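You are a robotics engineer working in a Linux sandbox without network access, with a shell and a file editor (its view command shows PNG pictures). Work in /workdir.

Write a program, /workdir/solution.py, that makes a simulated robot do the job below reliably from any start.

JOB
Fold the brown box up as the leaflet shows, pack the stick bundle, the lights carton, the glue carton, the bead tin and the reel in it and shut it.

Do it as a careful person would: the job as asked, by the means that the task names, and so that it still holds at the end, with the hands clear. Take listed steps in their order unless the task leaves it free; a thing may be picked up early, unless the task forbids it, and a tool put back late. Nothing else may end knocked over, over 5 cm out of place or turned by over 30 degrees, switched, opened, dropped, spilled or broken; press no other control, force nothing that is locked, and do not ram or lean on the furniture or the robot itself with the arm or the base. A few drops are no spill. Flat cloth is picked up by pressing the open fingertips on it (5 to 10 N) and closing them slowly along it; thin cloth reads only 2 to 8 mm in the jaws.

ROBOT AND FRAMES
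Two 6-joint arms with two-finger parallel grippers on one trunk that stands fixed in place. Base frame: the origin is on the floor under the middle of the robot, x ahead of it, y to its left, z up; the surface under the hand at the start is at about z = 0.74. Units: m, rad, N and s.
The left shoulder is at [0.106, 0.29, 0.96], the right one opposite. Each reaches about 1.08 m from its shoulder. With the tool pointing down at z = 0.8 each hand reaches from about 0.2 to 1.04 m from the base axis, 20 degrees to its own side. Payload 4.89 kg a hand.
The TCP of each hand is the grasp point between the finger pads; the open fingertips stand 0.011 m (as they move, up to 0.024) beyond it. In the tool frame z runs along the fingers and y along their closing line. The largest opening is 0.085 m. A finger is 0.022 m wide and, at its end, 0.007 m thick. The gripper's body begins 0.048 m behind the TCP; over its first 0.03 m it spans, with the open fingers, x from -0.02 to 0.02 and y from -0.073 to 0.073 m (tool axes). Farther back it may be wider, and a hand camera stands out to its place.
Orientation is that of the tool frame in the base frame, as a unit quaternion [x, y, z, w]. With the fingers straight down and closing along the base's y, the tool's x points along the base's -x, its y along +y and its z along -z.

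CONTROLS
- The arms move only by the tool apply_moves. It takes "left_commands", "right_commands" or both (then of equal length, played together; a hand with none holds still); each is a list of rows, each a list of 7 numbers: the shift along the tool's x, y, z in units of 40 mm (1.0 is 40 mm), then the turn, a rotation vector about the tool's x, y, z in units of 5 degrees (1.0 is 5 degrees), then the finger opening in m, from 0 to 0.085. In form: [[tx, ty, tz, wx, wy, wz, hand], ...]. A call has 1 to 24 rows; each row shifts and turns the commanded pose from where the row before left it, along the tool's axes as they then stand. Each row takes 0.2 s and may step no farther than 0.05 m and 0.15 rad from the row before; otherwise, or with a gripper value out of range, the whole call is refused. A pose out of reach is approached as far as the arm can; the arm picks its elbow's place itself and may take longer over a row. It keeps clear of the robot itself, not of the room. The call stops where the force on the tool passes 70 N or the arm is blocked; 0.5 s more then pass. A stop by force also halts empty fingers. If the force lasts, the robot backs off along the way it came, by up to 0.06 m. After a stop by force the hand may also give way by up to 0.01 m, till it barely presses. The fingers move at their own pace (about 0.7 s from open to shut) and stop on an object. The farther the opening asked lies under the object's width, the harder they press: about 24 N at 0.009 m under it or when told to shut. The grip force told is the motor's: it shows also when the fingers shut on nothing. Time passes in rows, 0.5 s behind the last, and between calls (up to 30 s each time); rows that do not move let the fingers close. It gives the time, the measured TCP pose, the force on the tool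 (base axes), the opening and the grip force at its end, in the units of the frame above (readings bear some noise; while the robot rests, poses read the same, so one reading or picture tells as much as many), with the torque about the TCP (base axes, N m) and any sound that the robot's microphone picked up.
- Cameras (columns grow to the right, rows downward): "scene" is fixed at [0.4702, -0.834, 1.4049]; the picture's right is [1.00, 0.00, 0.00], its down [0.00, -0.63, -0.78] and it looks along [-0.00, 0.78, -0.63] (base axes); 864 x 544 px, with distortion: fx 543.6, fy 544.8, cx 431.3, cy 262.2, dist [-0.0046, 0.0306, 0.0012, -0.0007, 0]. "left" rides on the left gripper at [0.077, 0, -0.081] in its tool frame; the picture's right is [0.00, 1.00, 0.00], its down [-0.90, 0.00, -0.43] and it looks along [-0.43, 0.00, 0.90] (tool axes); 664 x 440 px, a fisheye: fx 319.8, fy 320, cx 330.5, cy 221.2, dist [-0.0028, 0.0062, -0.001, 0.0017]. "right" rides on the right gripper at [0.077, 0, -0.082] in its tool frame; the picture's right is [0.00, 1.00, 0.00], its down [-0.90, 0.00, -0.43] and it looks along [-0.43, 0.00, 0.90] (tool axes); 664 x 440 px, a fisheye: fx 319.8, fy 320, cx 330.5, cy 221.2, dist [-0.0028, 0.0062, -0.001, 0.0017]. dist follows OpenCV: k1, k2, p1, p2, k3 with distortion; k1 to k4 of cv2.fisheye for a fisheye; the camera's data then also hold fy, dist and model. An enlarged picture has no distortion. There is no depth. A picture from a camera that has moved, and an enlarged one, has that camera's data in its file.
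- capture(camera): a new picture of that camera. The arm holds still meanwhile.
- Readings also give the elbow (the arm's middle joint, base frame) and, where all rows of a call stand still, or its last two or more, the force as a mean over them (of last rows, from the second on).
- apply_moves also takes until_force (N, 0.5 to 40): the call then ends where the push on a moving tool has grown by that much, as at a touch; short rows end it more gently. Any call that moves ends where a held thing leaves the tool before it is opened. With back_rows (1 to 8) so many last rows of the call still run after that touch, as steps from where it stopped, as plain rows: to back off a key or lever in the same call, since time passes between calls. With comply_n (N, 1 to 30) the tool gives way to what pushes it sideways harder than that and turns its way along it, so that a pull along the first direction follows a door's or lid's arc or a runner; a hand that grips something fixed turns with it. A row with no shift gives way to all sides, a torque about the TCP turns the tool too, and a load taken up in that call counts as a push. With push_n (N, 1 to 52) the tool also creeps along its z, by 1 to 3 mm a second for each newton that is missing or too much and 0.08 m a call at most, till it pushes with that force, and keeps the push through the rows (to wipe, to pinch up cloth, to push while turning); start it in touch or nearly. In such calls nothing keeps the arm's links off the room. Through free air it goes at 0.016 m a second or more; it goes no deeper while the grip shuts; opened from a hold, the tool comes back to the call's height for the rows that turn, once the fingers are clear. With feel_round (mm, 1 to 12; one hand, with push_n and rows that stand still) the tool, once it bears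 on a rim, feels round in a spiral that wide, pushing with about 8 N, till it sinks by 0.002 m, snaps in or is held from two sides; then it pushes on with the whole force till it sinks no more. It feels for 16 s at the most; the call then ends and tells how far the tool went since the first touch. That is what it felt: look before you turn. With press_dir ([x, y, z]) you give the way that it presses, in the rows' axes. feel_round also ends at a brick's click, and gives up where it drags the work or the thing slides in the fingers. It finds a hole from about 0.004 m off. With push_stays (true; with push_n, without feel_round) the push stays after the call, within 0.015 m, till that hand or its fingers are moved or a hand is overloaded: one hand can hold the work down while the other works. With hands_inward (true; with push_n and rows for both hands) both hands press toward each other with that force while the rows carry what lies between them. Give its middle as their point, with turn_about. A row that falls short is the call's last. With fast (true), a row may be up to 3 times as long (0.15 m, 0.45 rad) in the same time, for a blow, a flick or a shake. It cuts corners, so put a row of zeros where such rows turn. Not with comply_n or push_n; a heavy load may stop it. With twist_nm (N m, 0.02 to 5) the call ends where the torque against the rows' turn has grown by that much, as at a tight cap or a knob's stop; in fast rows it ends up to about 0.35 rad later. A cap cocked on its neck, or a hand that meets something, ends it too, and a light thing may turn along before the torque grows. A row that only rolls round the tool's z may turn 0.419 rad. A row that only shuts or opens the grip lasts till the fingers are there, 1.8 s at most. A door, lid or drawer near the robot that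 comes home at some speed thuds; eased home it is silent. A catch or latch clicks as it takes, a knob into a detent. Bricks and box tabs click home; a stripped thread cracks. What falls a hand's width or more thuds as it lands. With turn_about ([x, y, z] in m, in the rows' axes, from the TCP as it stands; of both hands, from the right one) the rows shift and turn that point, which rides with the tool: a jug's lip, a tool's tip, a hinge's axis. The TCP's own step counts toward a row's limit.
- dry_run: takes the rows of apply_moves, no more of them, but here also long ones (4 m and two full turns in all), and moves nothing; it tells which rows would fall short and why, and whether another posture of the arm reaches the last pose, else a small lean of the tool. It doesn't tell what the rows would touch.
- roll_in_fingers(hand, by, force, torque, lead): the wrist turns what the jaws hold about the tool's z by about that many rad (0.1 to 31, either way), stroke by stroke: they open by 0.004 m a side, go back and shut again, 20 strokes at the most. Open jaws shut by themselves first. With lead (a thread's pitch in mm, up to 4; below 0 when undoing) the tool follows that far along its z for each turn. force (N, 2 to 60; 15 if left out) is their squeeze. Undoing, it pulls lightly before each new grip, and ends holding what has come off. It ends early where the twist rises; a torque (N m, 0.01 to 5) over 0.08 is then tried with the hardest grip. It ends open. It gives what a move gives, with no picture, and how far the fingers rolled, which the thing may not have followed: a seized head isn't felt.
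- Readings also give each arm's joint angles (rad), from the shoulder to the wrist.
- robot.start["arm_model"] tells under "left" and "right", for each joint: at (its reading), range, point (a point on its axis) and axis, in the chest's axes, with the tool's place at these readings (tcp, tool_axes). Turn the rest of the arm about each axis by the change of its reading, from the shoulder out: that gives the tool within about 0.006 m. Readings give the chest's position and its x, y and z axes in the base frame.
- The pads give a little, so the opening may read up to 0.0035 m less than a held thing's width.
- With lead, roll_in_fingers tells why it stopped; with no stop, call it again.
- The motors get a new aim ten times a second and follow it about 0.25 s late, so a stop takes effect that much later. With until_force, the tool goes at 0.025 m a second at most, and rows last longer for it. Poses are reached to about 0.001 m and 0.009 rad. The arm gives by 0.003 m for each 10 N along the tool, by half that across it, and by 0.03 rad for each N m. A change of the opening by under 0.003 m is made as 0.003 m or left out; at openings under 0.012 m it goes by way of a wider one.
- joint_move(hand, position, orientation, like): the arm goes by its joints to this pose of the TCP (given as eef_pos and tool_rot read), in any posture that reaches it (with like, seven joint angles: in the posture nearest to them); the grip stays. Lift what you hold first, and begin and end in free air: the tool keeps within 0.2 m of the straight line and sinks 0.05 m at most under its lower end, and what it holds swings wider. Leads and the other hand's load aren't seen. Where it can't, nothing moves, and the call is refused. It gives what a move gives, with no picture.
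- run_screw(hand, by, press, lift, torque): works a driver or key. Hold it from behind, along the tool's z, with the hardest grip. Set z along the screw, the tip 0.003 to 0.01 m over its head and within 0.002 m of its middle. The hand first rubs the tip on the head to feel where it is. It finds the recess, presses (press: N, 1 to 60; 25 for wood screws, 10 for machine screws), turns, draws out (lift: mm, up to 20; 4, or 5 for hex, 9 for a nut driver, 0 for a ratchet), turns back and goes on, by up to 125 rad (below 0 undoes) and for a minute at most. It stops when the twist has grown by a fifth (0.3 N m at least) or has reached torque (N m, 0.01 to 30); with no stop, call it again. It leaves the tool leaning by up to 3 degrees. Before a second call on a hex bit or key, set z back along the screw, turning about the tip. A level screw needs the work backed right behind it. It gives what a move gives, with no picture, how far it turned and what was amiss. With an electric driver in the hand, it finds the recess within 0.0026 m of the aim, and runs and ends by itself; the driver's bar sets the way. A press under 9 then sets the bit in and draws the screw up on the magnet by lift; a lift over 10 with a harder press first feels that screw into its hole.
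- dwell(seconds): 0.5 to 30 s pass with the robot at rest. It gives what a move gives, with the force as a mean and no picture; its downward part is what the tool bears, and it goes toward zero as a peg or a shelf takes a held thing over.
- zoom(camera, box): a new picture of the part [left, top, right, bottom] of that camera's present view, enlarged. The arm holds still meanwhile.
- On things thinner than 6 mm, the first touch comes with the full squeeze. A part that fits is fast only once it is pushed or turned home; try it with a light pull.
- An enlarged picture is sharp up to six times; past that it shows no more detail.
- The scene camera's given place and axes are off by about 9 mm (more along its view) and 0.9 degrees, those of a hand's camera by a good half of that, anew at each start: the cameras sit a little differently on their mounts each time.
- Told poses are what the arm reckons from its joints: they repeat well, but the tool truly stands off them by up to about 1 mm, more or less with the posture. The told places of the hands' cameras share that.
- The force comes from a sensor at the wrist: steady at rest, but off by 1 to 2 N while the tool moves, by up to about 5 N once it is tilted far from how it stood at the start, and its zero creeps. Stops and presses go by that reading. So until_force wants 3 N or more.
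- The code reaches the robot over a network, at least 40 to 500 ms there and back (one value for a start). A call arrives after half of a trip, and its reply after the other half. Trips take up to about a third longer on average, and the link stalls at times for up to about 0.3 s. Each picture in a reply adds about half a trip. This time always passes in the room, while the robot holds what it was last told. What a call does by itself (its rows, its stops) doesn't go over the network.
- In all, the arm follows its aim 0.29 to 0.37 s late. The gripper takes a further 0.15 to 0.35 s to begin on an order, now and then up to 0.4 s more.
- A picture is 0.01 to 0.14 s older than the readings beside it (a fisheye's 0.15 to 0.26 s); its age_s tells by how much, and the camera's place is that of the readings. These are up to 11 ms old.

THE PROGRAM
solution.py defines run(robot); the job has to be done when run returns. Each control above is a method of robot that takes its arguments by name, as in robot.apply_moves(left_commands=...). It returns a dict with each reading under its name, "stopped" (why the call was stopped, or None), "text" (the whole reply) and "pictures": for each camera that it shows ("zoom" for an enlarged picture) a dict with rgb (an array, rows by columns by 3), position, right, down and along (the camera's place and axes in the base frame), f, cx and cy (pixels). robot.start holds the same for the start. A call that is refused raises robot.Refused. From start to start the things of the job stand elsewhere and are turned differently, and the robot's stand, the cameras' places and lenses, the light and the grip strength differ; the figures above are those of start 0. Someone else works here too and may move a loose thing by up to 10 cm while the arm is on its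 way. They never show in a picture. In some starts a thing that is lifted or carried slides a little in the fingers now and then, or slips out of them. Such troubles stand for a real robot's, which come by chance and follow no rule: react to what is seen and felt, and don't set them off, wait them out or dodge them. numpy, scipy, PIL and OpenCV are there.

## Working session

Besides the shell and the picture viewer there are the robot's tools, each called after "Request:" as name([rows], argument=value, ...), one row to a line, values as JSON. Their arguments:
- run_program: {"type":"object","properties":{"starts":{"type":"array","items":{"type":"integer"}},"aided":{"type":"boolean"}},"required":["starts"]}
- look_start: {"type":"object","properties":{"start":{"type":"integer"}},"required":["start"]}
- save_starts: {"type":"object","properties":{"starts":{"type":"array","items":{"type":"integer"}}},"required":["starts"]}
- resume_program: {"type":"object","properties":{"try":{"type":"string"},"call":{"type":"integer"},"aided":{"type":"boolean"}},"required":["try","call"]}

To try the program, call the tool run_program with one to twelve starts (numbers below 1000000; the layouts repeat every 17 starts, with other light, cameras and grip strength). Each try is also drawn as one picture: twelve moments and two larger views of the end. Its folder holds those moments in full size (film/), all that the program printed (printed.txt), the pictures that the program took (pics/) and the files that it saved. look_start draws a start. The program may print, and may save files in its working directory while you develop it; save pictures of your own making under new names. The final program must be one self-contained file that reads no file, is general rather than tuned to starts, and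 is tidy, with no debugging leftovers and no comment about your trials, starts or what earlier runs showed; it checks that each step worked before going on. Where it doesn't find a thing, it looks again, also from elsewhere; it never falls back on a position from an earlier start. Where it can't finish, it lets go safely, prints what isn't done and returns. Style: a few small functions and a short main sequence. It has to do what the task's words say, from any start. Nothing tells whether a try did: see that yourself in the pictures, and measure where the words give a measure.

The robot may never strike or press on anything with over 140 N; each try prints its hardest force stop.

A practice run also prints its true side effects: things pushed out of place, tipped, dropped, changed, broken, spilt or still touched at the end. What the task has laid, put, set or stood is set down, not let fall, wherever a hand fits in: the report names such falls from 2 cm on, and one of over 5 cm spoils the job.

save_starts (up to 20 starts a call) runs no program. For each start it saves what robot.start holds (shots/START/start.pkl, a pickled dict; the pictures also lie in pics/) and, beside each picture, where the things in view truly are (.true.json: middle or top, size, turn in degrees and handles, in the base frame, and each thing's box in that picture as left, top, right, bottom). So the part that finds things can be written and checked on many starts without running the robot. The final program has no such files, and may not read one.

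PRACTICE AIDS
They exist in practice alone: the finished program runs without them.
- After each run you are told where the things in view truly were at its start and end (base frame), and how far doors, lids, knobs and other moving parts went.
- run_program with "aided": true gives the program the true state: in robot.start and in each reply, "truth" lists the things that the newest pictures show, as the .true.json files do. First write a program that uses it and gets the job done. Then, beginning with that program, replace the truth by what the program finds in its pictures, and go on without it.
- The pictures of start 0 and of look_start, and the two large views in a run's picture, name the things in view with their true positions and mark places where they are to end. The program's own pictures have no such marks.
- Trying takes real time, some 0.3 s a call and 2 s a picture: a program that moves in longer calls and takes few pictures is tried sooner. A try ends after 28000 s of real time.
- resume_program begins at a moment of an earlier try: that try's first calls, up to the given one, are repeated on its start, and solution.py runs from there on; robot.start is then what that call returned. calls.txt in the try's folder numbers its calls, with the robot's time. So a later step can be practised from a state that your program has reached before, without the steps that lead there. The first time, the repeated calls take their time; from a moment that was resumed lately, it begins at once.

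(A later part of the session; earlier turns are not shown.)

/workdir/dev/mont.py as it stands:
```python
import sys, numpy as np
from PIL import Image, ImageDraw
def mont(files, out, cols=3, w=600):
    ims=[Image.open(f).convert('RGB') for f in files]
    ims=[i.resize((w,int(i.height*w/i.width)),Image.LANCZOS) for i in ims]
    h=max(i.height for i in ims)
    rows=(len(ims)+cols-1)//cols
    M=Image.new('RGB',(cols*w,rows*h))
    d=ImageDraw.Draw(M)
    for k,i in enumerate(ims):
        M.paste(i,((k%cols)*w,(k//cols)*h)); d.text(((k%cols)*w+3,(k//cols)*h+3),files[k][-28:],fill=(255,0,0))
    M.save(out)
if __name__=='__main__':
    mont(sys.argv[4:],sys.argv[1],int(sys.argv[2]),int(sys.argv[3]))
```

```bash
cd /workdir && cat src/50_pack.py src/60_shut.py src/70_main.py
```

```text
# ---------------------------------------------------------------- packing

THINGS = {  # colour, size (the jaws close along its y), place and turn in the box
    "stick bundle": ("wood", (113, 33, 20), (0, -60, 0)),
    "lights carton": ("blue", (38, 64, 20), (-45, 10, 0)),
    "glue carton": ("yellow", (76, 24, 19), (20, 16.5, 0)),
    "bead tin": ("red", (39, 39, 19), (22, -19.5, 90)),
    "reel": ("wood", (36, 36, 20), (20, 51, 90))}
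HOVER = pose((0, 0, -70))


def colour_layer(view, colour, box):
    """1 where a thing of that colour may lie, -1 where not, 0 where the picture cannot tell.

    What is much paler than the tray or the box's bottom is wood, or else a label or glare."""
    redness, yellowness, bright = -view.greenness, view.warmth + view.greenness, view.rgb.max(2)
    classes = {"blue": yellowness < -0.06, "red": redness - 0.6 * yellowness > 0.25,
               "green": (redness < -0.05) & (yellowness < 0.45), "yellow": yellowness - 1.5 * redness > 0.38,
               "wood": view.warmth > 0.38}
    kind = np.select(list(classes.values()), list(classes), "white")
    plain, places = np.isin(kind, ("wood", "white")), folded(box.frame, box.angles)
    walls = silhouette(view, places, list(PANELS)[1:]) > 0
    bottom = (silhouette(view, places, ["base"]) > 0) & ~walls
    tray = view.hull(carry(box.place["tray"], border(0.9 * np.array(TRAY), 30)[0])) > 0
    layer = np.where(kind == colour, 1.0, -1.0)
    layer[(bright < 45) | plain & (bright < 0.45 * np.percentile(bright, 90))] = 0
    if colour == "wood":
        stand = [(x, y, z) for y in range(-220, 221, 55) for x, z in ((-10, 0), (75, 140), (150, 270), (200, 0))]
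        layer[walls | (view.hull(carry(box.place["leaflet"], stand)) > 0)], layer[bottom] = 0, -1
    for ground, factor in ((tray, 1.5), (bottom, 1.3)):
        if ground.any():
            layer[ground & plain & (bright > factor * np.median(bright[ground]))] = colour == "wood"
    return layer.astype(np.float32)


class Thing:
    """One of the things to be packed, and where the left hand's camera last saw it."""

    def __init__(self, name, box, things):
        self.name, self.box, self.arms, self.things = name, box, box.arms, things
        self.colour, self.size, self.spot = THINGS[name]
        self.round = self.size[0] == self.size[1]
        self.frame, self.packed = None, False

    def footprint(self):
        x, y = self.size[0] / 2, self.size[1] / 2
        return [(x * cos(a), y * sin(a)) for a in range(0, 360, 15)] if self.round else rectangle(-x, x, -y, y)

    def mask(self, view, frame):
        points = np.r_[border(self.footprint(), 12)[0], np.pad(self.footprint(), ((0, 0), (0, 1)))]
        return view.hull(carry(frame, np.r_[points, points + (0, 0, self.size[2])]))

    def layer(self, view):
        """Its colour in a view, less the things that come before it in the list."""
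        layer = colour_layer(view, self.colour, self.box)
        for other in self.things[:self.things.index(self)]:
            if other.frame is not None:
                layer = np.minimum(layer, 1 - other.mask(view, other.frame))
        return layer

    def refine(self, layers, frame):
        """Shifts and turns the thing's outline till it covers most of its colour."""
        layers = {view: cv2.GaussianBlur(layer, None, 1.5) for view, layer in layers.items()}

        def moved(x):
            return frame @ pose((*x[:2], 0), rot("z", 0 if self.round else x[2]))

        def misfit(x):
            return -sum((layer * self.mask(view, moved(x))).sum() for view, layer in layers.items())
        options = {"initial_simplex": 4 * np.eye(4, 3, -1), "xatol": 0.1, "fatol": 2}
        return moved(minimize(misfit, np.zeros(3), method="Nelder-Mead", options=options).x)

    def sight(self, views, centre):
        """Searches the views round a frame; tells whether the thing is there."""
        layers = {view: self.layer(view) for view in views}
        points, weights = straddling(*border(self.footprint(), 8), 6)
        turns = [0] if self.round else range(-90, 90, 6)
        frame, score = search(layers, points + (0, 0, 0.7 * self.size[2]), weights, centre, 220, 4, turns)
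        if score > 0.55:
            self.frame = self.refine(layers, frame)
        note_thing(self, self.frame if score > 0.55 else None, score)  # dev
        return score > 0.55

    def sight_all(self, views, centre):
        """Places all things that are still to be packed; tells whether this one was seen."""
        return self in [thing for thing in self.things if not thing.packed and thing.sight(views, centre)]

    def find(self):
        """Looks over the tray first, then all round; each time from two places, because of glare."""
        tray, box = self.box.place["tray"][:2, 3], self.box.frame[:2, 3]
        for centre in (tray, box, (tray + box) / 2, tray - (120, 0), tray + (0, 150), tray + (120, 0), box - (150, 0)):
            frame, views = on_table(*centre, 0) @ pose((0, 0, CARD)), []
            for y in (-60, 60):
                self.arms.hover(frame, left=(10, y, 280))
                views.append(snap(self.arms, "left"))
            if self.sight_all(views, frame):
                return
        raise Failed(f"the {self.name} was not to be seen")

    def is_before_fingers(self):
        view = snap(self.arms, "left")
        layer = self.layer(view)
        seen = self.refine({view: layer}, self.frame)
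        inside = layer[(self.mask(view, seen) > 0.5) & (layer != 0)]
        note_thing(self, seen, (inside == 1).mean(), "at")  # dev
        return apart(self.frame, seen, 0.5) < 8 and (inside == 1).sum() > 0.25 * len(inside)

    def obstacles(self, leeway=0):
        """Points on the outlines of the other things and, with some leeway, on the box's walls."""
        outlines = [(t.frame, t.footprint()) for t in self.things if t is not self and t.frame is not None]
        outlines += [(self.box.frame, rectangle(-82 - d, 82 + d, -84 - d, 84 + d)) for d in {-leeway, leeway}]
        return np.concatenate([carry(frame, border(corners, 6)[0]) for frame, corners in outlines])

    def jaw_room(self, matrix, obstacles):
        half = np.array([11, self.size[1] / 2 + 21])
        return outside(matrix, np.eye(4), obstacles, -half, half).min()

    def grasp(self, frame, turns, obstacles=((0, 0, 0),)):
        """The TCP pose round the thing, lying at a frame, that has most room and that the arm reaches best."""
        def ease(matrix):
            camera = carry(matrix, [(-15, 0, -98), (65, 0, -98)]) - (0, 0, TABLE_Z)
            return (min(reach_margin("left", matrix), clearance(self.box.place, np.eye(4), camera, 40),
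                        4 * self.jaw_room(matrix, obstacles), 40)
                    - 0.1 * abs(posture("left", matrix)[2] - posture("left", self.arms.aim["left"][0])[2]))
        return max((tips(frame, (0, 0, 5), leaned(yaw=turn), self.size[1])[0] for turn in turns), key=ease)

    def hover(self, grip, opening):
        self.arms.glide(left=self.arms.over("left", (grip @ HOVER, opening), (grip @ HOVER)[2, 3]))

    def nudge(self, turns):
        """Drags the thing by its top to the nearest place where the jaws have room."""
        arms, half, obstacles = self.arms, np.array(self.size[:2]) / 2, self.obstacles(16)
        solid = np.r_[self.obstacles(), carry(self.box.place["tray"], border(0.96 * np.array(TRAY), 6)[0])]

        def merit(shift):
            frames = [pose(part * shift) @ self.frame for part in (0, 0.5, 1)]
            gaps = [outside(frame, np.eye(4), solid, -half, half).min() for frame in frames]
            return (min(self.jaw_room(self.grasp(frames[-1], turns, obstacles), obstacles), 10)
                    - 0.1 * np.linalg.norm(shift) + 3 * min(0, min(gaps) - min(gaps[0], 3)))
        shift = max((r * np.array([cos(a), sin(a), 0]) for r in (12, 24, 36, 50) for a in range(0, 360, 20)), key=merit)
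        log("  nudge", shift, merit(shift))  # dev
        top = tips(pose(self.frame[:3, 3]), (0, 0, self.size[2]), arms.aim["left"][0][:3, :3], 0)
        arms.glide(left=[shifted(top, (0, 0, 40))] * 3)
        if arms.go(touch=4, left=shifted(top, (0, 0, -10))):
            arms.go(step=5, left=[shifted(arms.aim["left"], by + (0, 0, -2)) for by in (0 * shift, 1.1 * shift)])
            self.frame = pose(shift) @ self.frame

    def approach(self):
        """Hovers over the thing and looks again, until it lies still and free; returns the pose to grip it in."""
        turns = range(0, 360, 30 if self.round else 180)
        for _ in range(6):
            before = self.frame
            self.hover(self.grasp(before, turns, self.obstacles(16)), min(self.size[1] + 30, 85))
            self.sight_all([snap(self.arms, "left")], before)
            grip = self.grasp(self.frame, turns, self.obstacles(16))
            if apart(before, self.frame, 0.5) < 20:
                if self.jaw_room(grip, self.obstacles(16)) > 0:
                    break
                self.nudge(turns)
        return grip

    def pick(self):
        """Takes the thing and lifts it; returns the pose it was gripped in and how far it sits off the fingers' middle."""
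        arms, width, grip = self.arms, self.size[1], self.approach()
        arms.glide(left=[(grip @ pose((0, 0, -45)), width + 18)])
        arms.go(touch=5, left=(grip, width + 18))
        if arms.tcp("left")[2, 3] - grip[2, 3] > 6 or not self.is_before_fingers():
            raise Failed(f"the {self.name} was no longer where it had been seen")
        arms.go(left=[(arms.aim["left"][0], 0)] * 3)
        show(arms, self.frame, "grip", ["left"])  # dev
        if not self.is_held():
            raise Failed(f"the {self.name} is not between the fingers")
        arms.carrying = True
        arms.go(step=20, left=[(grip @ HOVER, 0)] * 3)
        frame, view = arms.tcp("left") @ np.linalg.inv(tips(np.eye(4), (0, 0, 5), DOWN, width)[0]), snap(arms, "left")
        seen = self.refine({view: self.layer(view)}, frame)
        note_thing(self, seen, 0, "held")  # dev
        return grip, (np.linalg.inv(seen) @ frame)[0, 3]

    def is_held(self):
        return abs(self.arms.opening("left") - self.size[1] + 1) < 4

    def lower(self, grip):
        """Lowers the thing on a pose; tells whether it came to rest there."""
        touched = self.arms.go(touch=4, left=(grip @ pose((0, 0, 6)), 0))
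        show(self.arms, self.frame, "set", ["left"])  # dev
        return touched and self.arms.tcp("left")[2, 3] - grip[2, 3] < 16 and self.is_held()

    def release(self):
        self.arms.carrying = False
        opened = self.arms.aim["left"][0], self.size[1] + 7
        self.arms.go(step=15, left=[opened] * 4 + [shifted(opened, (0, 0, 90))])

    def put(self, offset):
        """Carries the thing over its place, looks at the box once more and lowers the thing; tells whether it rests there."""
        for _ in range(3):
            self.frame = self.box.frame @ pose((*self.spot[:2], CARD), rot("z", self.spot[2]))
            goal = self.grasp(self.frame, (0, 180)) @ pose((-offset, 0, 0))
            self.hover(goal, 0)
            if (self.box.measure(snap(self.arms, "right")) or 0) < 4:
                break
        return self.lower(goal)


def pack(box, thing):
    """Sets a thing in its place in the box, or back where it lay if it does not get there."""
    thing.find()
    try:
        grip, offset = thing.pick()
        thing.packed = thing.put(offset)
        if not thing.packed and thing.is_held():
            thing.hover(grip, 0)
            thing.lower(grip)
    finally:
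        box.arms.carrying &= thing.is_held()
    thing.release()
    if not thing.packed:
        raise Failed(f"the {thing.name} did not come to rest on the bottom of the box")


# ---------------------------------------------------------------- shutting

def shut(box):
    """The right hand lowers the lid with one finger and backs the box with the other; the left tucks the flap in."""
    def finger(y, z, lean, opening, out=6.5, depth=0.0):
        return tips(box.frame, (0, y, z), leaned(lean), opening, (0, opening / 2 + out, -depth))

    def raised(angle, radius, *how):
        return finger(-WALL_Y - radius * cos(angle) - 1.5 * sin(angle), 1.5 + radius * sin(angle) - 1.5 * cos(angle), *how)

    def lowered(angle, radius=75.5, lean=30):
        return finger(-WALL_Y + radius * sin(angle) - 1.5 * cos(angle), 52.6 + radius * cos(angle) + 1.5 * sin(angle),
                      lean, 85, 6.5 if angle + lean < 90 else 0)

    def front(y, z, lean=8, edge=-11):
        return tips(box.frame, (0, y, z), leaned(-lean, 0, -90), 40, (edge, 0, 0))
    arms = box.arms
    make_room(box, "finish", least=-10)
    box.park("right")
    box.look("left", 60)
    arms.travel(left=front(88.2, 75, 40, -4))
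    arms.go(step=5, left=front(88.2, 47, 40, -4))
    show(arms, box.frame, "brace", ["left"])  # dev
    if box.look("right", -150) > 10:
        raise Failed("the box was moved")
    arms.travel(right=raised(15, 260, 35, 0, 12, 10))
    arms.go(step=15, right=[raised(a, 214, 35, 0, 12, 20) for a in range(20, 71, 10)]
            + [raised(80, 195, 40, 30), raised(90, 185, 40, 60)])
    trace(arms, box.frame, "upright", HANDS)  # dev
    box.angles.update(back=55, lid=50)
    arms.go(step=8, right=[lowered(*at) for at in ((8, 115, 40), (16, 95, 38), (25, 80, 35), (35, 75, 32), (45,), (56,), (64,))])
    trace(arms, box.frame, "64", HANDS)  # dev
    arms.go(step=10, left=[front(103, 62, 40, -4), front(125, 70, 25), front(125, 75)])
    arms.go(step=5, right=lowered(69))
    trace(arms, box.frame, "69", HANDS)  # dev
    arms.go(step=6, left=[front(y, z) for y, z in ((102, 75), (90, 66), (80, 62), (71, 61))])
    trace(arms, box.frame, "tucked", HANDS)  # dev
    arms.go(step=3, right=[lowered(76), lowered(80)], left=[front(72, 61), front(76, 61, 12)])
    trace(arms, box.frame, "80", HANDS)  # dev
    arms.go(step=10, left=[front(90, 64, 12), front(90, 100), front(50, 100), front(50, 75)])
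    arms.go(step=4, left=front(50, 52))
    trace(arms, box.frame, "pressed", HANDS)  # dev
    arms.go(step=10, right=[shifted(arms.aim["right"], box.frame[:3, :3] @ by) for by in ((0, -15, 30), (0, -60, 90))])
    arms.wait(10)
    arms.go(step=10, left=front(50, 100))
    box.park(*HANDS)
    arms.wait(5)
    box.angles.update(back=90, lid=90, flap=90)
    box.look("right", -240, {"lid": 90})
    trace(arms, box.frame, "end", HANDS, "right")  # dev
    if box.angles["lid"] < 84:
        box.angles.update(flap=56)
        box.look("right", -100, {"back": 55, "lid": 50})
        raise Failed("the lid did not stay shut")


# ---------------------------------------------------------------- the job

def persist(box, what, task, *args):
    """Tries a step a few times; after a failure the hands draw back and the box is looked at anew."""
    box.arms.reserve = 0.0
    for attempt in range(5):
        try:
            log("==", what, box.arms.reading["time_s"], "call", CALLS[0])  # dev
            if attempt:
                box.arms.let_go()
                box.park(*HANDS)
                box.look("right")
                box.park("right")
            return task(box, *args)
        except Failed as failure:
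            why = failure
            log("FAILED", why)  # dev
            box.arms.reserve += 20 * isinstance(failure, OutOfReach)
    raise Failed(f"{what}, and all that follows ({why})")


def get_ready(box):
    box.park(*HANDS)
    box.look("right")
    make_room(box, ("side", 1))
    box.park("right")
    box.calibrate()


def fold_pack_and_shut(arms):
    box, things = Box(arms, survey(arms)), []
    pickle.dump(box.place, open("place.pkl", "wb"))  # dev
    things += [Thing(name, box, things) for name in THINGS]
    persist(box, "measuring the box", get_ready)
    for step in list(STEPS)[:-1]:
        persist(box, f"folding {step}", fold, step)
    persist(box, "making room", make_room, "finish")
    box.park("right")
    for thing in things:
        persist(box, f"packing the {thing.name}", pack, thing)
    persist(box, "shutting the lid", shut)


def run(robot):
    robot = Counting(robot)  # dev
    arms = Arms(robot)
    try:
        fold_pack_and_shut(arms)
    except (Failed, robot.Refused) as why:
        print("Not done:", why)
        log("END", why)  # dev
        with suppress(Failed, robot.Refused):
            arms.let_go()
    report(arms)  # dev
```

```bash
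cd /workdir && cat src/30_scene.py src/35_room.py
```

```text
# ---------------------------------------------------------------- the workplace

TABLE = rectangle(-400, 400, -655, 655)
TRAY = rectangle(-95, 95, -150, 150)
LEAFLET_DRAWINGS = ((100, 43, 53, 32), (-100, 41, 37, 30), (-152, 121, 45, 27), (54, 120, 30, 26), (149, 190, 42, 17))


def locate(views, layer, template, angles, cell=8):
    """Searches the whole workplace coarsely, then finely round the best place."""
    layers = {view: getattr(view, layer) for view in views}
    frame, _ = search(layers, *template, on_table(650, -50, 0), 72 * cell, cell, angles)
    return search(layers, *template, frame, 30, 3, np.arange(-4, 4.1, 0.5))


def table_template():
    points, weights = straddling(*border(TABLE, 40), 12)
    near = points[:, 0] < 100
    return points[near], -weights[near]


def leaflet_template():
    """Points in and around the brown drawings of the leaflet, which leans back from its foot at x = 0."""
    points, weights = [], []
    for y, z, half_width, half_height in LEAFLET_DRAWINGS:
        for size, weight in ((0.6, 1), (1.45, -1)):
            for angle in range(0, 360, 45):
                height = 10 * round((z + size * half_height * sin(angle)) / 10)
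                points.append((0.577 * height, y + size * half_width * cos(angle), height))
                weights.append(weight)
    return points, weights


def blank_template():
    points, normals = (np.concatenate(parts) for parts in zip(*(border(p[3], 20) for p in PANELS.values())))
    outer = [all(cv2.pointPolygonTest(np.float32(p[3]), tuple(point[:2]), False) < 0 for p in PANELS.values())
             for point in points + 10 * normals]
    return straddling(points[outer], normals[outer], 10)


def survey(arms):
    """Finds the table, the leaflet, the tray and the flat box; looks from elsewhere if one of them stays unclear."""
    wanted = {"table": ("tan", table_template(), range(-88, 90, 2)),
              "leaflet": ("tan", leaflet_template(), range(-80, 81, 4)),
              "tray": ("green", straddling(*border(TRAY, 25), 12), range(-90, 90, 5)),
              "box": ("tan", blank_template(), range(-80, 81, 3))}
    views = []
    for x, y in ((430, 280), (360, 200), (520, 360)):
        for tilt in (10, -30):
            arms.travel(**{h: (pose((x, y * SIDES[h], 1200), leaned(0, tilt)), 0.0) for h in HANDS})
            views += [snap(arms, h) for h in HANDS]
        found = {name: locate(views, *how) for name, how in wanted.items()}
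        log({k: (F[:2, 3].round(), round(heading(F), 1), round(float(q), 2)) for k, (F, q) in found.items()})  # dev
        unclear = [name for name, (_, score) in found.items() if score < 0.35]
        if not unclear:
            return {name: frame for name, (frame, _) in found.items()}
    raise Failed("could not find the " + " or the ".join(unclear))


def holder(hand, x, y, lean):
    """Where and how a hand holds the box down: leaning to its own side, camera outward."""
    side = SIDES[hand]
    return hand, (x, y, CARD), leaned(-lean * side, 0, -90 * side)


def ear_push(side, end, angle):
    """Where and how a fingertip pushes an ear: low down, so that its side wall is not pushed over."""
    along = np.array([-side * sin(angle), end * cos(angle), 0])
    normal = np.array([side * cos(angle), end * sin(angle), 0])
    lean = np.interp(angle, [-18, 20, 75, 110, 150], [5, 12, 24, 24, 18])
    half = 11 * abs(normal[0]) + 9 * abs(normal[1])
    corner = np.array([side * (SIDE_X + 1), end * EAR_Y, 5 + half * sin(lean)])
    turn = Rotation.from_rotvec(np.cross([0, 0, 1], normal) * lean, degrees=True).as_matrix()
    return corner + 44 * along + (CARD / 2 + half * cos(lean)) * normal, turn @ DOWN


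def steps():
    """The steps in their order; for each the holding hand's pose, then the other poses that need most room."""
    table = {}
    for side in (1, -1):
        table["side", side] = [holder("left", -45 * side, 35, 35), ("right", (150.8 * side, 35, 0), DOWN),
                               ("right", (142 * side, 35, 5), leaned(-10 * side))]
    for side, end in ((-1, 1), (-1, -1), (1, -1), (1, 1)):
        hand, other = HANDS[::end]
        table["ear", side, end] = [holder(other, 0, -25 * end, 22),
                                   *((hand, *ear_push(side, end, angle)) for angle in range(-24, 151, 29))]
    table["front"] = [holder("right", 0, -20, 30), ("left", (0, 212, 0), leaned(yaw=-90)),
                      ("left", (0, 200, 20), leaned(-26, -10, -90)), ("left", (-35, 75, 60), leaned(0, -15)),
                      ("right", (45, 20, 80), leaned(15, 10, 90))]
    table["back"] = [holder("left", 0, 25, 20), ("right", (0, -361, 0), leaned(yaw=90)),
                     ("right", (0, -340, 60), leaned(32, 0, 90))]
    table["wing", 1] = [("left", (-25, -230, CARD), leaned(-22, -25)), ("right", (137.4, -235, 0), DOWN),
                        ("right", (45, -235, 20), DOWN), ("right", (137, -235, 100), DOWN),
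                        ("left", (0, -10, 110), leaned(-10, 0, -90))]
    table["wing", -1] = [holder("left", 35, -195, 27), ("right", (-137.4, -225, 0), DOWN),
                         ("right", (-128, -225, 5), leaned(10))]
    table["flap"] = [holder("left", 0, -195, 27), ("right", (0, -361, 0), leaned(yaw=90)),
                     ("right", (0, -290, 40), DOWN), ("right", (0, -361, 100), DOWN)]
    table["finish"] = [("left", (0, -60, 10), DOWN), ("left", (22, -20, 10), leaned(yaw=-90)),
                       ("left", (0, 105, 55), leaned(-40, 0, -90)), ("left", (0, 50, 53), leaned(-8, 0, -90)),
                       *(("right", (0, y, z), leaned(35)) for y, z in ((-380, 60), (-240, 170), (-130, 190), (-60, 110)))]
    return table


STEPS = steps()


def outside(frame, boxes, points, low, high):
    """How far points of the box's frame lie outside a rectangle of another frame, for many places of the box."""
    relative = np.linalg.inv(frame) @ boxes
    local = points @ np.swapaxes(relative[..., :2, :3], -1, -2) + relative[..., None, :2, 3]
    return np.maximum(low - local, local - high).max(-1)


def clearance(place, boxes, points, radius):
    """The least gap between balls that ride with the box and the leaflet, the filled tray or the robot's bench."""
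    points = np.asarray(points, float)
    foot = np.c_[0.577 * np.maximum(points[:, 2] - 0.5 * radius, 0), np.full(len(points), -210)]
    tray = outside(place["tray"], boxes, points, TRAY[0], TRAY[2]) + 1000 * (points[:, 2] - radius > 35)
    bench = outside(np.eye(4), boxes, points, (-999, -999), (160, 999)) + 1000 * (points[:, 2] - radius > 60)
    return np.min([outside(place["leaflet"], boxes, points, foot, (193, 210)), tray, bench], (0, -1)) - radius


def support(place, boxes, points):
    return -outside(place["table"], boxes, np.asarray(points, float), TABLE[0], TABLE[2]).max(-1)


def reach_margin(hand, matrix):
    """How far a pose is from the arm's limits and from the other arm's base."""
    radius, _, twist = posture(hand, matrix)
    stretch, other = posture(hand, pose((0, 0, 100)) @ matrix)[1], posture(HANDS[hand == "left"], matrix)[0]
    return np.min([radius - 278, 812 - stretch, 3 * (172 - abs(twist)), (other - 310) / 2], 0)


def room_to_lie(box, boxes):
    places = folded(np.eye(4), {**box.angles, "base": 0, "back": 0})
    outline = np.concatenate([carry(places[name], np.r_[np.c_[panel[3], np.zeros(len(panel[3]))], border(panel[3], 25)[0]])
                              for name, panel in PANELS.items() if name[0] != "tab" and name not in ("base", "rim")])
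    feet = (-70, 70, 0), (70, 70, 0), (0, -200, 0)
    return np.minimum(clearance(box.place, boxes, outline, 0), support(box.place, boxes, feet))


def room_to_work(box, boxes, step):
    margins, place = [], box.place
    for hand, point, rotation in STEPS[step]:
        margins.append(reach_margin(hand, boxes @ tips(np.eye(4), point, rotation, 0)[0]) - box.arms.reserve)
        margins.append(clearance(place, boxes, [point + rotation @ (0, y, 0) for y in (-15, 15)], 13))
        margins.append(clearance(place, boxes, [point + rotation @ (x, 0, -122) for x in (-15, 65)], 40))
        if point[2] == 0:
            margins.append(support(place, boxes, [point + rotation @ (0, y, 0) for y in (-21, 21)]))
    return np.min(margins, 0)


def best_place(box, step):
    """A place for the box that has room for this step, serves the next ones too and is not far off."""
    turns = np.arange(-45, 46, 5.0) if box.angles["back"] < 10 else np.zeros(1)
    x, y, turn = np.meshgrid(np.arange(-200, 201, 10.0), np.arange(-200, 201, 10.0), turns, indexing="ij")

    def moved(x, y, turn):
        spin = pose(rotation=rot("z", 90)) - np.diag([0, 0, 1, 1])
        matrix = np.multiply.outer(cos(turn), np.diag([1, 1, 0, 0])) + np.multiply.outer(sin(turn), spin) + np.diag([0, 0, 1, 1])
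        matrix[..., 0, 3], matrix[..., 1, 3] = x, y
        return box.frame @ matrix
    boxes, order = moved(x, y, turn), list(STEPS)
    lying = room_to_lie(box, boxes)
    score = -0.05 * np.hypot(x, y) - 0.2 * abs(turn) - 8 * (np.hypot(x, y) + abs(turn) > 0) - 8 * (turn != 0)
    for later, name in enumerate(order[order.index(step):]):
        margin = np.clip(np.minimum(lying, room_to_work(box, boxes, name)), -60, 14)
        score += 4 * margin + 8 * np.minimum(margin - 4, 0) if later == 0 else 0.3 * 0.8 ** later * margin
        if step == "back":
            score += 2 * np.minimum(margin.max((0, 1)), 10)
    parts = np.linspace(0, 1, 8)
    for k in np.argsort(-score, None):
        way = room_to_lie(box, moved(parts * x.flat[k], parts * y.flat[k], parts * turn.flat[k]))
        if way.min() >= min(way[0], 3) - 1:
            return boxes.reshape(-1, 4, 4)[k]


def press_down(arms, depth, **waypoints):
    """Lands fingertips on the card; a touch on the way down means that the box is not where it was seen."""
    arms.travel(**{h: shifted(w, (0, 0, 65)) for h, w in waypoints.items()})
    if arms.go(touch=8, **{h: shifted(w, (0, 0, 7)) for h, w in waypoints.items()}):
        raise Failed("the box was not where it had been seen")
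    arms.go(step=5, **{h: shifted(w, (0, 0, -depth)) for h, w in waypoints.items()})


def slide(box, goal):
    """Drags the box under lightly pressing fingertips; the second hand, on the lid, turns it."""
    spots = {"left": (0, 15, CARD), "right": (0, -235, CARD)} if box.angles["back"] < 10 else {"left": (-12, -19, CARD)}
    press_down(box.arms, 3.2, **{h: within_reach(h, box.frame, spot) for h, spot in spots.items()})
    start, turn = box.frame, heading(goal) - heading(box.frame)
    frames = [on_table(*(start[:2, 3] + part * (goal - start)[:2, 3]), heading(start) + part * turn)
              for part in np.linspace(0.2, 1.06, 5)]
    box.arms.go(step=10, **{h: [shifted(within_reach(h, frame, spot), (0, 0, -3.2)) for frame in frames]
                            for h, spot in spots.items()})
    box.frame = goal
    box.arms.go(step=10, **{h: shifted(box.arms.aim[h], (0, 0, 20)) for h in spots})
    box.park(*spots)
    box.look("right")


def make_room(box, step, least=6):
    """Slides the box to where the step has room, if it lacks that where the box lies."""
    def room(frame):
        return min(room_to_lie(box, frame), room_to_work(box, frame, step))
    if room(box.frame) >= least and step != "back":
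        return
    goal = best_place(box, step)
    log("room", step, round(room(box.frame)), "->", goal[:2, 3].round(), round(heading(goal)), round(room(goal)))  # dev
    for _ in range(5):
        off = np.linalg.norm(goal[:2, 3] - box.frame[:2, 3])
        if off < 3 or off < 25 and room(box.frame) >= min(6, room(goal) - 3) and abs(heading(goal) - heading(box.frame)) < 4:
            return
        box.park("right")
        slide(box, goal)
        if box.angles["back"] >= 10:
            goal = best_place(box, step)
```

```bash
cd /workdir && cat src/40_fold.py
```

```text
# ---------------------------------------------------------------- folding

class Scoop:
    """Lifts the free edge of a panel with two fingertips and swings the panel about its crease.

    Its frame lies on the table under the crease, with x pointing from the free edge to the crease."""

    OPENING, SPAN = 30.0, 43.0

    def __init__(self, box, step, most_lean):
        self.arms, self.most_lean, self.angle = box.arms, most_lean, box.angles[step]
        self.hand, point, rotation = STEPS[step][1]
        crease, across = (np.array([*part, 0]) for part in PANELS[step][1:3])
        distance = (point - crease) @ across
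        local = pose(point - distance * across, rot("z", np.degrees(np.arctan2(-across[1], -across[0]))))
        self.frame, self.reach, self.upright = box.frame @ local, distance - 18, local[:3, :3].T @ rotation

    def at(self, x, z, yaw=0.0, roll=0.0, lean=0.0, finger=0.0, depth=0.0):
        rotation = rot("z", -yaw) @ rot("x", roll) @ rot("y", -min(lean, self.most_lean)) @ self.upright
        corner = self.upright.T @ (11, finger * self.SPAN / 2, depth)
        return tips(self.frame, (x, finger * self.SPAN / 2, z), rotation, self.OPENING, corner)

    def on_arc(self, angle, short=0.0, lean=0.0, depth=0.0, **how):
        radius = self.reach - short
        return self.at(-radius * cos(angle) - 1.5 * sin(angle), 1.5 + radius * sin(angle) - 1.5 * cos(angle),
                       lean=lean, depth=depth, **how)

    def go(self, path, step=6.0):
        self.arms.go(step=step, **{self.hand: path})

    def swing(self, arc, step=6.0):
        self.go([self.on_arc(*at) for at in arc], step)

    def push(self):
        return -(self.frame[:3, 0] @ self.arms.force(self.hand))

    def lift_edge(self):
        """One finger presses on the edge and drags it up while the other stays low, swings in and takes over."""
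        first = {"yaw": 4.0, "finger": 1}
        self.arms.travel(**{self.hand: self.at(-self.reach - 7, 10, **first)})
        if self.angle > 20:
            return
        self.go(self.at(-self.reach - 6, -0.8, **first), 4)
        show(self.arms, self.frame, "down", [self.hand])  # dev
        idle, x = self.push(), -self.reach + 3.5
        for _ in range(4):
            self.go(self.at(x, -0.8, **first), 4)
            show(self.arms, self.frame, "edge", [self.hand])  # dev
            missing = 13 - (self.push() - idle)
            if missing < 2:
                break
            x += min(missing / 3, 2.5)
        else:
            raise Failed("a fingertip missed the edge of the card")
        roll = np.degrees(np.arcsin(7.5 / self.SPAN))
        self.go([self.at(x, -0.8 + 7.5 * k / 2, roll=roll * k / 2, **first) for k in (1, 2)]
                + [self.at(x - 3, 8, yaw=-6, roll=roll, lean=6, finger=1)])
        self.frame = self.frame @ pose((x + self.reach - 5, 0, 0))
        self.go([self.on_arc(np.degrees(height / self.reach), short, lean, 6, roll=r, finger=-1, yaw=-10)
                 for height, short, r, lean in ((10, 4.5, roll, 13), (16, 4, roll, 22), (24, 3, 0, 27))])
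        show(self.arms, self.frame, "lifted", [self.hand])  # dev


def overfold(box, step, top):
    """Folds a short panel well past its place and holds it there, since it springs back by two fifths."""
    scoop = Scoop(box, step, 0)
    scoop.lift_edge()
    scoop.swing([(48, 2, 0, 7), (60, 0, 0, 9), (72, 0, 0, 10)] + [(a, 11.5) for a in (*range(88, top, 16), top)])
    show(box.arms, scoop.frame, "top", [scoop.hand])  # dev
    box.arms.wait(12)
    scoop.swing([(a, 11.5) for a in range(top - 20, int(0.6 * top) - 35, -15)], 10)


def fold_ear(box, step):
    def at(angle, lift=0.0):
        return shifted(tips(box.frame, *ear_push(*step[1:], angle), 0), (0, 0, lift))
    arms, hand = box.arms, STEPS[step][1][0]
    arms.travel(**{hand: at(-24, 12)})
    arms.go(step=8, **{hand: [at(a) for a in range(-18, 151, 12)]})
    show(arms, box.frame, "ear", [hand])  # dev
    arms.wait(12)
    arms.go(step=12, **{hand: [at(a) for a in range(135, 59, -15)] + [at(60, 80)]})


def raise_front(box, step):
    scoop = Scoop(box, step, 90)
    scoop.lift_edge()
    scoop.swing([(22, 3, 27, 7), (35, 2, 25, 8), (50, 1, 22, 10), (70, 0, 18, 12)] + [(a, 14, 15) for a in (85, 95, 102)], 8)
    box.arms.wait(5)
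    scoop.swing([(a, 14, 15) for a in (85, 70, 55, 42)], 10)


def astride(box, y, z, opening, lean=0.0):
    """Waypoint with the fingers on either side of the front wall, given by the tip of the inner one."""
    return tips(box.frame, (-35, y, z), rot("y", -15) @ leaned(-lean), opening, (0, -opening / 2, 0))


def roll_front(box):
    """One finger leads the inner wall over the ears, the other backs the front wall; then they pinch.

    The path spirals inward, so that the crease of the inner wall takes more of the bend than that of the rim."""
    arms, at = box.arms, partial(astride, box)
    if box.angles["inner"] < 20:
        path = [at(WALL_Y + 98 * cos(a) + 12, 2 + 98 * sin(a), 44, 5) for a in (box.angles["front"] - 15, 65, 80)]
        path += [at(y, z, 44) for y, z in ((94, 104), (75, 102), (60, 91), (51, 75), (49, 58))]
    else:
        path = [at(y, 77, 60, 40) for y in (100, 72, 54, 46)] + [at(46, 66, 54, 25), at(49, 56, 46, 5)]
    arms.travel(left=path[0])
    box.angles.update(rim=45, inner=55)
    arms.go(step=5, left=path[1:])
    arms.go(step=2.5, left=[at(*point) for point in ((51, 49, 40), (55, 42, 34), (65, 33, 24), (74, 29, 14.5))])
    for z in range(30, 47, 4):  # pulling up frees tabs that have dug into the bottom
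        arms.go(left=[(at(79, z, 9.5)[0], 5.0)] * 4)
        show(arms, box.frame, "pinch", ["left"])  # dev
        if arms.opening("left") < 11.5:
            return arms.go(left=(arms.tcp("left"), 5.0))
    raise Failed("the inner wall did not close on the ears")


def lock_front(box):
    """Presses the rim of the pinched wall down, so that the tabs go into their slots."""
    def at(y, z):
        return tips(box.frame, (45, y, z), rot("y", 10) @ leaned(15, 0, 90), 0)
    arms = box.arms
    arms.go(step=20, right=shifted(arms.aim["right"], (0, 0, 70)))
    arms.glide(right=[at(20, 110), at(81, 80)])
    idle = arms.force("right")[2]
    for z in range(52, 25, -2):
        arms.go(step=4, right=at(81, z))
        show(arms, box.frame, f"z{z}", ["right"], quiet=True)  # dev
        if arms.force("right")[2] - idle > (38 if arms.clicked else 52):
            break
    arms.go(left=[(arms.aim["left"][0], 30.0)] * 4)
    arms.go(step=4, right=[at(81, z - 2)] * 3)
    show(arms, box.frame, "home", ["right"])  # dev
    arms.go(step=15, right=[at(81, 80), at(-30, 160)])


def fold_front(box, step):
    if box.angles["front"] < 35:
        raise_front(box, step)
        box.look("left", 110, {"front": 55})
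    if box.angles["front"] < 35:
        raise Failed("the front wall did not come up")
    box.arms.clicked = False
    try:
        roll_front(box)
        lock_front(box)
    finally:
        if not box.arms.clicked:  # a wall that springs back would cling to the fingers
            box.arms.go(step=5, left=astride(box, 14, 40, 85))
    box.angles.update({name: 90 for name in ("rim", "inner", ("side", 1), ("side", -1), ("ear", 1, 1), ("ear", -1, 1))})
    box.park("right")


def raise_back(box, step):
    scoop = Scoop(box, step, 90)
    scoop.lift_edge()
    scoop.swing([(a, 2, lean, depth) for a, lean, depth in
                 ((10, 30, 10), (20, 32, 14), (30, 32, 16), (40, 30, 18), (50, 25, 18), (60, 20, 20), (70, 15, 20))]
                + [(a, 22, 12) for a in (80, 90, 103)], 15)
    box.arms.travel_height = 970
    box.arms.wait(12)
    scoop.swing([(a, 22, 12) for a in (90, 78, 66, 54)] + [(45, 10, 30), (36, 10, 30), (33, -25, 30)], 20)


def lid_sweep(box, step):
    """Waypoints by which the holding hand lays the raised lid flat on the table."""
    _, (x, y, _), rotation = STEPS[step][0]
    return [tips(box.frame, rot("x", -angle) @ (x, y + WALL_Y, 9) - (0, WALL_Y, 0), rotation, 0)
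            for angle in (75, 60, 45, 30, 15, 5, 0)]


def level_base(box):
    """Laying the lid flat rocks the tray up; a light push on the front wall brings it back if it stays there."""
    path = [tips(box.frame, rot("x", angle) @ (0, 170, 56) - (0, WALL_Y, 0), leaned(-10, 0, -90), 0) for angle in range(46, 0, -9)]
    box.arms.travel(left=path[0])
    box.arms.go(step=10, left=path)
    box.park("left")
    box.angles.update(base=0, back=30)
    box.look("right", -40)


def fold(box, step):
    """One crease: make room, hold the box down, look, fold, look again and let go."""
    action, expected, least = {
        "side": (partial(overfold, top=146), 82, 72), "ear": (fold_ear, 86, 60), "front": (fold_front, 90, 84),
        "back": (raise_back, 40, 22), "wing": (partial(overfold, top=160), 93, 87),
        "flap": (partial(overfold, top=100), 56, 45)}[step if isinstance(step, str) else step[0]]
    arms, ((holding, point, rotation), (working, *_), *_) = box.arms, STEPS[step]
    on_lid = PANELS[step][0] == "lid"
    beside = (-330 if on_lid else 85 * SIDES[working])
    make_room(box, step)
    box.park(working)
    if on_lid:
        sweep = lid_sweep(box, step)
        arms.travel(**{holding: sweep[0]})
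        arms.go(step=12, **{holding: sweep})
        arms.go(step=5, **{holding: shifted(sweep[-1], (0, 0, -18))})
        box.angles.update(base=30, back=0)
    else:
        press_down(arms, 8, **{holding: tips(box.frame, point, rotation, 0)})
    show(arms, box.frame, "held", [holding])  # dev
    try:
        if box.look(working, beside) > 20:
            raise Failed("the box was moved")
        action(box, step)
        box.look(working, beside, {step: expected})
    finally:
        box.park(working)
        if on_lid:
            arms.go(step=10, **{holding: sweep[::-1]})
            level_base(box)
        box.park(holding)
    if box.angles[step] < least:
        raise Failed(f"{step} stands at only {box.angles[step]:.0f} degrees")
```

```bash
cd /workdir && cat dev/devlib.py dev/x5.py dev/lg.sh dev/last.sh
```

```text
import pickle
np.set_printoptions(suppress=True,precision=1,linewidth=200)
LOG=open('log.txt','w')
def log(*a): print(*a,file=LOG,flush=True)
def truth(r): return {t['name']:t for t in r.get('truth') or []}
PIV={'brown box left side':(81.3,0),'brown box right side':(-81.3,0),'brown box front wall':(0,86.7),'brown box back wall':(0,-86.7)}
NAMES={'left side':('side',1),'right side':('side',-1),'left front ear':('ear',1,1),'left back ear':('ear',1,-1),'right front ear':('ear',-1,1),'right back ear':('ear',-1,-1),
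 'front wall':'front','wall top':'rim','inner wall':'inner','back wall':'back','lid':'lid','lid flap':'flap','left lid wing':('wing',1),'right lid wing':('wing',-1)}
nm=lambda st: st if isinstance(st,str) else st[0][0]+''.join('+' if k>0 else '-' for k in st[1:])
LAST={'n':0,'all':[]}
def true_frame(T):
    b=T['brown box']; P=[(0,0)]; Q=[b['centre'][:2]]; c=cos(b['tilt'])
    for k,p in PIV.items():
        if k in T: P.append(p); Q.append(T[k]['pivot'][:2])
    P=np.array(P,float); P[:,1]=(P[:,1]+86.7)*c-86.7; Q=np.array(Q)*1000; y=(b['yaw']%360)-180
    def res(x): return np.r_[(P@rot('z',x[2])[:2,:2].T+x[:2]-Q).ravel(),x[2]-y]
    return on_table(*least_squares(res,[*Q[0],y]).x)
def note_truth(r,hand):
    LAST['T']=truth(r); LAST['n']+=1; LAST['hand']=hand; LAST['all'].append(LAST['T'])
    pickle.dump(LAST['all'],open('truths.pkl','wb'))
def note_look(box,F,A,n):
    T=LAST['T']; s=f"  look#{LAST['n']}{LAST['hand'][0]} n={n} {F[0,3]:.0f},{F[1,3]:.0f},{heading(F):.1f}"
    pickle.dump((box.frame,box.angles,F,A,box.arms.mounts),open(f"look{LAST['n']}.pkl",'wb'))
    if 'brown box' in T:
        E=np.linalg.inv(true_frame(T))@F; s+=f" err {E[0,3]:.1f},{E[1,3]:.1f},{heading(E):.1f}"
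        tr={NAMES[k[10:]]:v['now'] for k,v in T.items() if 'now' in v and k[10:] in NAMES}; tr['base']=T['brown box']['tilt']
        if 'back' in tr: tr['back']-=tr['base']
        s+=' '+' '.join(f"{nm(k)}:{A[k]:.0f}/{v:.0f}" for k,v in tr.items() if abs(A[k]-v)>3 or abs(A[k]-box.angles[k])>6)
    else: s+=' '+' '.join(f"{nm(k)}:{v:.0f}" for k,v in A.items() if abs(v-box.angles[k])>6)
    log(s)
def show(A,B,tag,hands=HANDS,quiet=False):
    r=A.reading; s=f"  {tag}"
    for h in hands:
        m=np.linalg.inv(B)@A.tcp(h); w=A.opening(h)
        s+=f" | {h[0]} tip={np.round((m[:3,3]+m[:3,2]*tip_length(w)),1)} F={np.round(B[:3,:3].T@A.force(h),1)} w={w:.1f}"
    snd=[l[:100] for l in r['text'].split('\n') if l.startswith('heard')]
    if snd or not quiet: log(s,snd or '')

TRACE=[False]
def trace(A,B,tag,hands=('left',),cam='left'):
    if not TRACE[0]: return
    T=truth(A.robot.capture(camera=cam)); D={NAMES[k[10:]]:v['now'] for k,v in T.items() if 'now' in v and k[10:] in NAMES}
    show(A,B,' '.join(f"{nm(k)}:{D[k]:.0f}" for k in (D if TRACE[0] is True else TRACE[0]) if k in D)+' | '+tag,hands)
def restore(robot,state):
    arms=Arms(robot); F,A,M,place=state; box=Box(arms,{k:np.array(v) for k,v in place.items()}); box.frame=np.array(F); box.angles=A; arms.mounts[:]=M
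    if A['back']>10: arms.travel_height=970
    for h in HANDS:
        if arms.opening(h)<2: arms.aim[h]=(arms.aim[h][0],0.0)
    return arms,box,box.place

def note_thing(th,F,score,tag='see'):
    t=LAST['T'].get(th.name); first=th is [x for x in th.things if not x.packed][0]
    if F is None:
        if first: log(f"  not seen #{LAST['n']} {th.name} {score:.2f}",t and (np.array(t['centre'])*1000,t.get('tilt')))
        return
    s=f"  {tag}#{LAST['n']} {th.name} {score:.2f} {F[0,3]:.0f},{F[1,3]:.0f},{heading(F):.0f}"; e=[0]
    if t:
        e=carry(np.linalg.inv(F@pose((0,0,th.size[2]/2))),np.array(t['centre'])*1000); s+=f" err {-e[0]:.1f},{-e[1]:.1f},{-e[2]:.1f} yaw {(heading(F)-t['yaw']+45)%90-45:.0f} tilt {t.get('tilt')}"
    if first or np.abs(e).max()>7: log(s if first else s.replace('see#','other#'))

CALLS=[0]
class Counting:
    def __init__(s,r): s.r=r; s.start=r.start; s.Refused=r.Refused
    def __getattr__(s,n):
        def f(*a,**k): CALLS[0]+=1; return getattr(s.r,n)(*a,**k)
        return f
def report(arms):
    log('t',arms.reading['time_s'])
def run(robot):
    arms=Arms(robot); place=survey(arms); box=Box(arms,place['box']); pickle.dump(place,open('place.pkl','wb'))
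    try:
        box.park(*HANDS); box.look('right'); box.park('right'); box.calibrate(); arms.travel_height=970
        for name in THINGS:
            log('==',name,arms.reading['time_s']); pack(box,place,name)
    except Failed as why: log('END',why)
    T=truth(robot.capture(camera='left')); B=true_frame(T)
    for n in THINGS:
        if n in T: log('final',n,carry(np.linalg.inv(B),np.array(T[n]['centre'])*1000)[:2]-THINGS[n][2][:2],round((T[n]['yaw']-heading(B)+45)%90-45))
#!/bin/bash
# usage: lg.sh run  -- condensed logs
for d in /workdir/runs/$1*; do echo "## $(basename $d)"; python3 - $d/log.txt <<'PY'
import sys,re
L=open(sys.argv[1]).read().split('\n'); worst=[0,0,0]; step=''
for l in L:
    if l.startswith('=='): step=l[3:]; continue
    m=re.search(r'look#\d+. n=(\d+) .* err (\S+),(\S+),(\S+)',l)
    bad=any(k in l for k in ('FAILED','END','REACH','room','not seen')) or l.startswith('t ') or ('STOP' in l and 'as much as' not in l and not ('front' in step and 'left the tool' in l))
    if m and 'measuring' not in step:
        e=[abs(float(x)) for x in m.groups()[1:]]; worst=[max(a,b) for a,b in zip(worst,e)]
        bad|= e[0]>3 or e[1]>3 or e[2]>1.2 or int(m.group(1))<60 or any(abs(int(a)-int(b))>7 for a,b in re.findall(r':(-?\d+)/(-?\d+)',l))
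    m=re.search(r'see#.* err (\S+),(\S+),(\S+)',l)
    if m: bad|= max(abs(float(x)) for x in m.groups())>4
    if bad: print(f'[{step}]' if step else '',l.strip()[:170]); step_shown=True
print('worst',worst)
PY
done
#!/bin/bash
# usage: last.sh [npics] [cols] [width]
d=$(ls -d /workdir/runs/* | tail -1); cat $d/log.txt
[ -n "$1" ] && python3 /workdir/dev/mont.py /workdir/dev/m.png ${2:-3} ${3:-500} $(ls $d/pics/*.png | grep -v /000_ | tail -$1)
true
```

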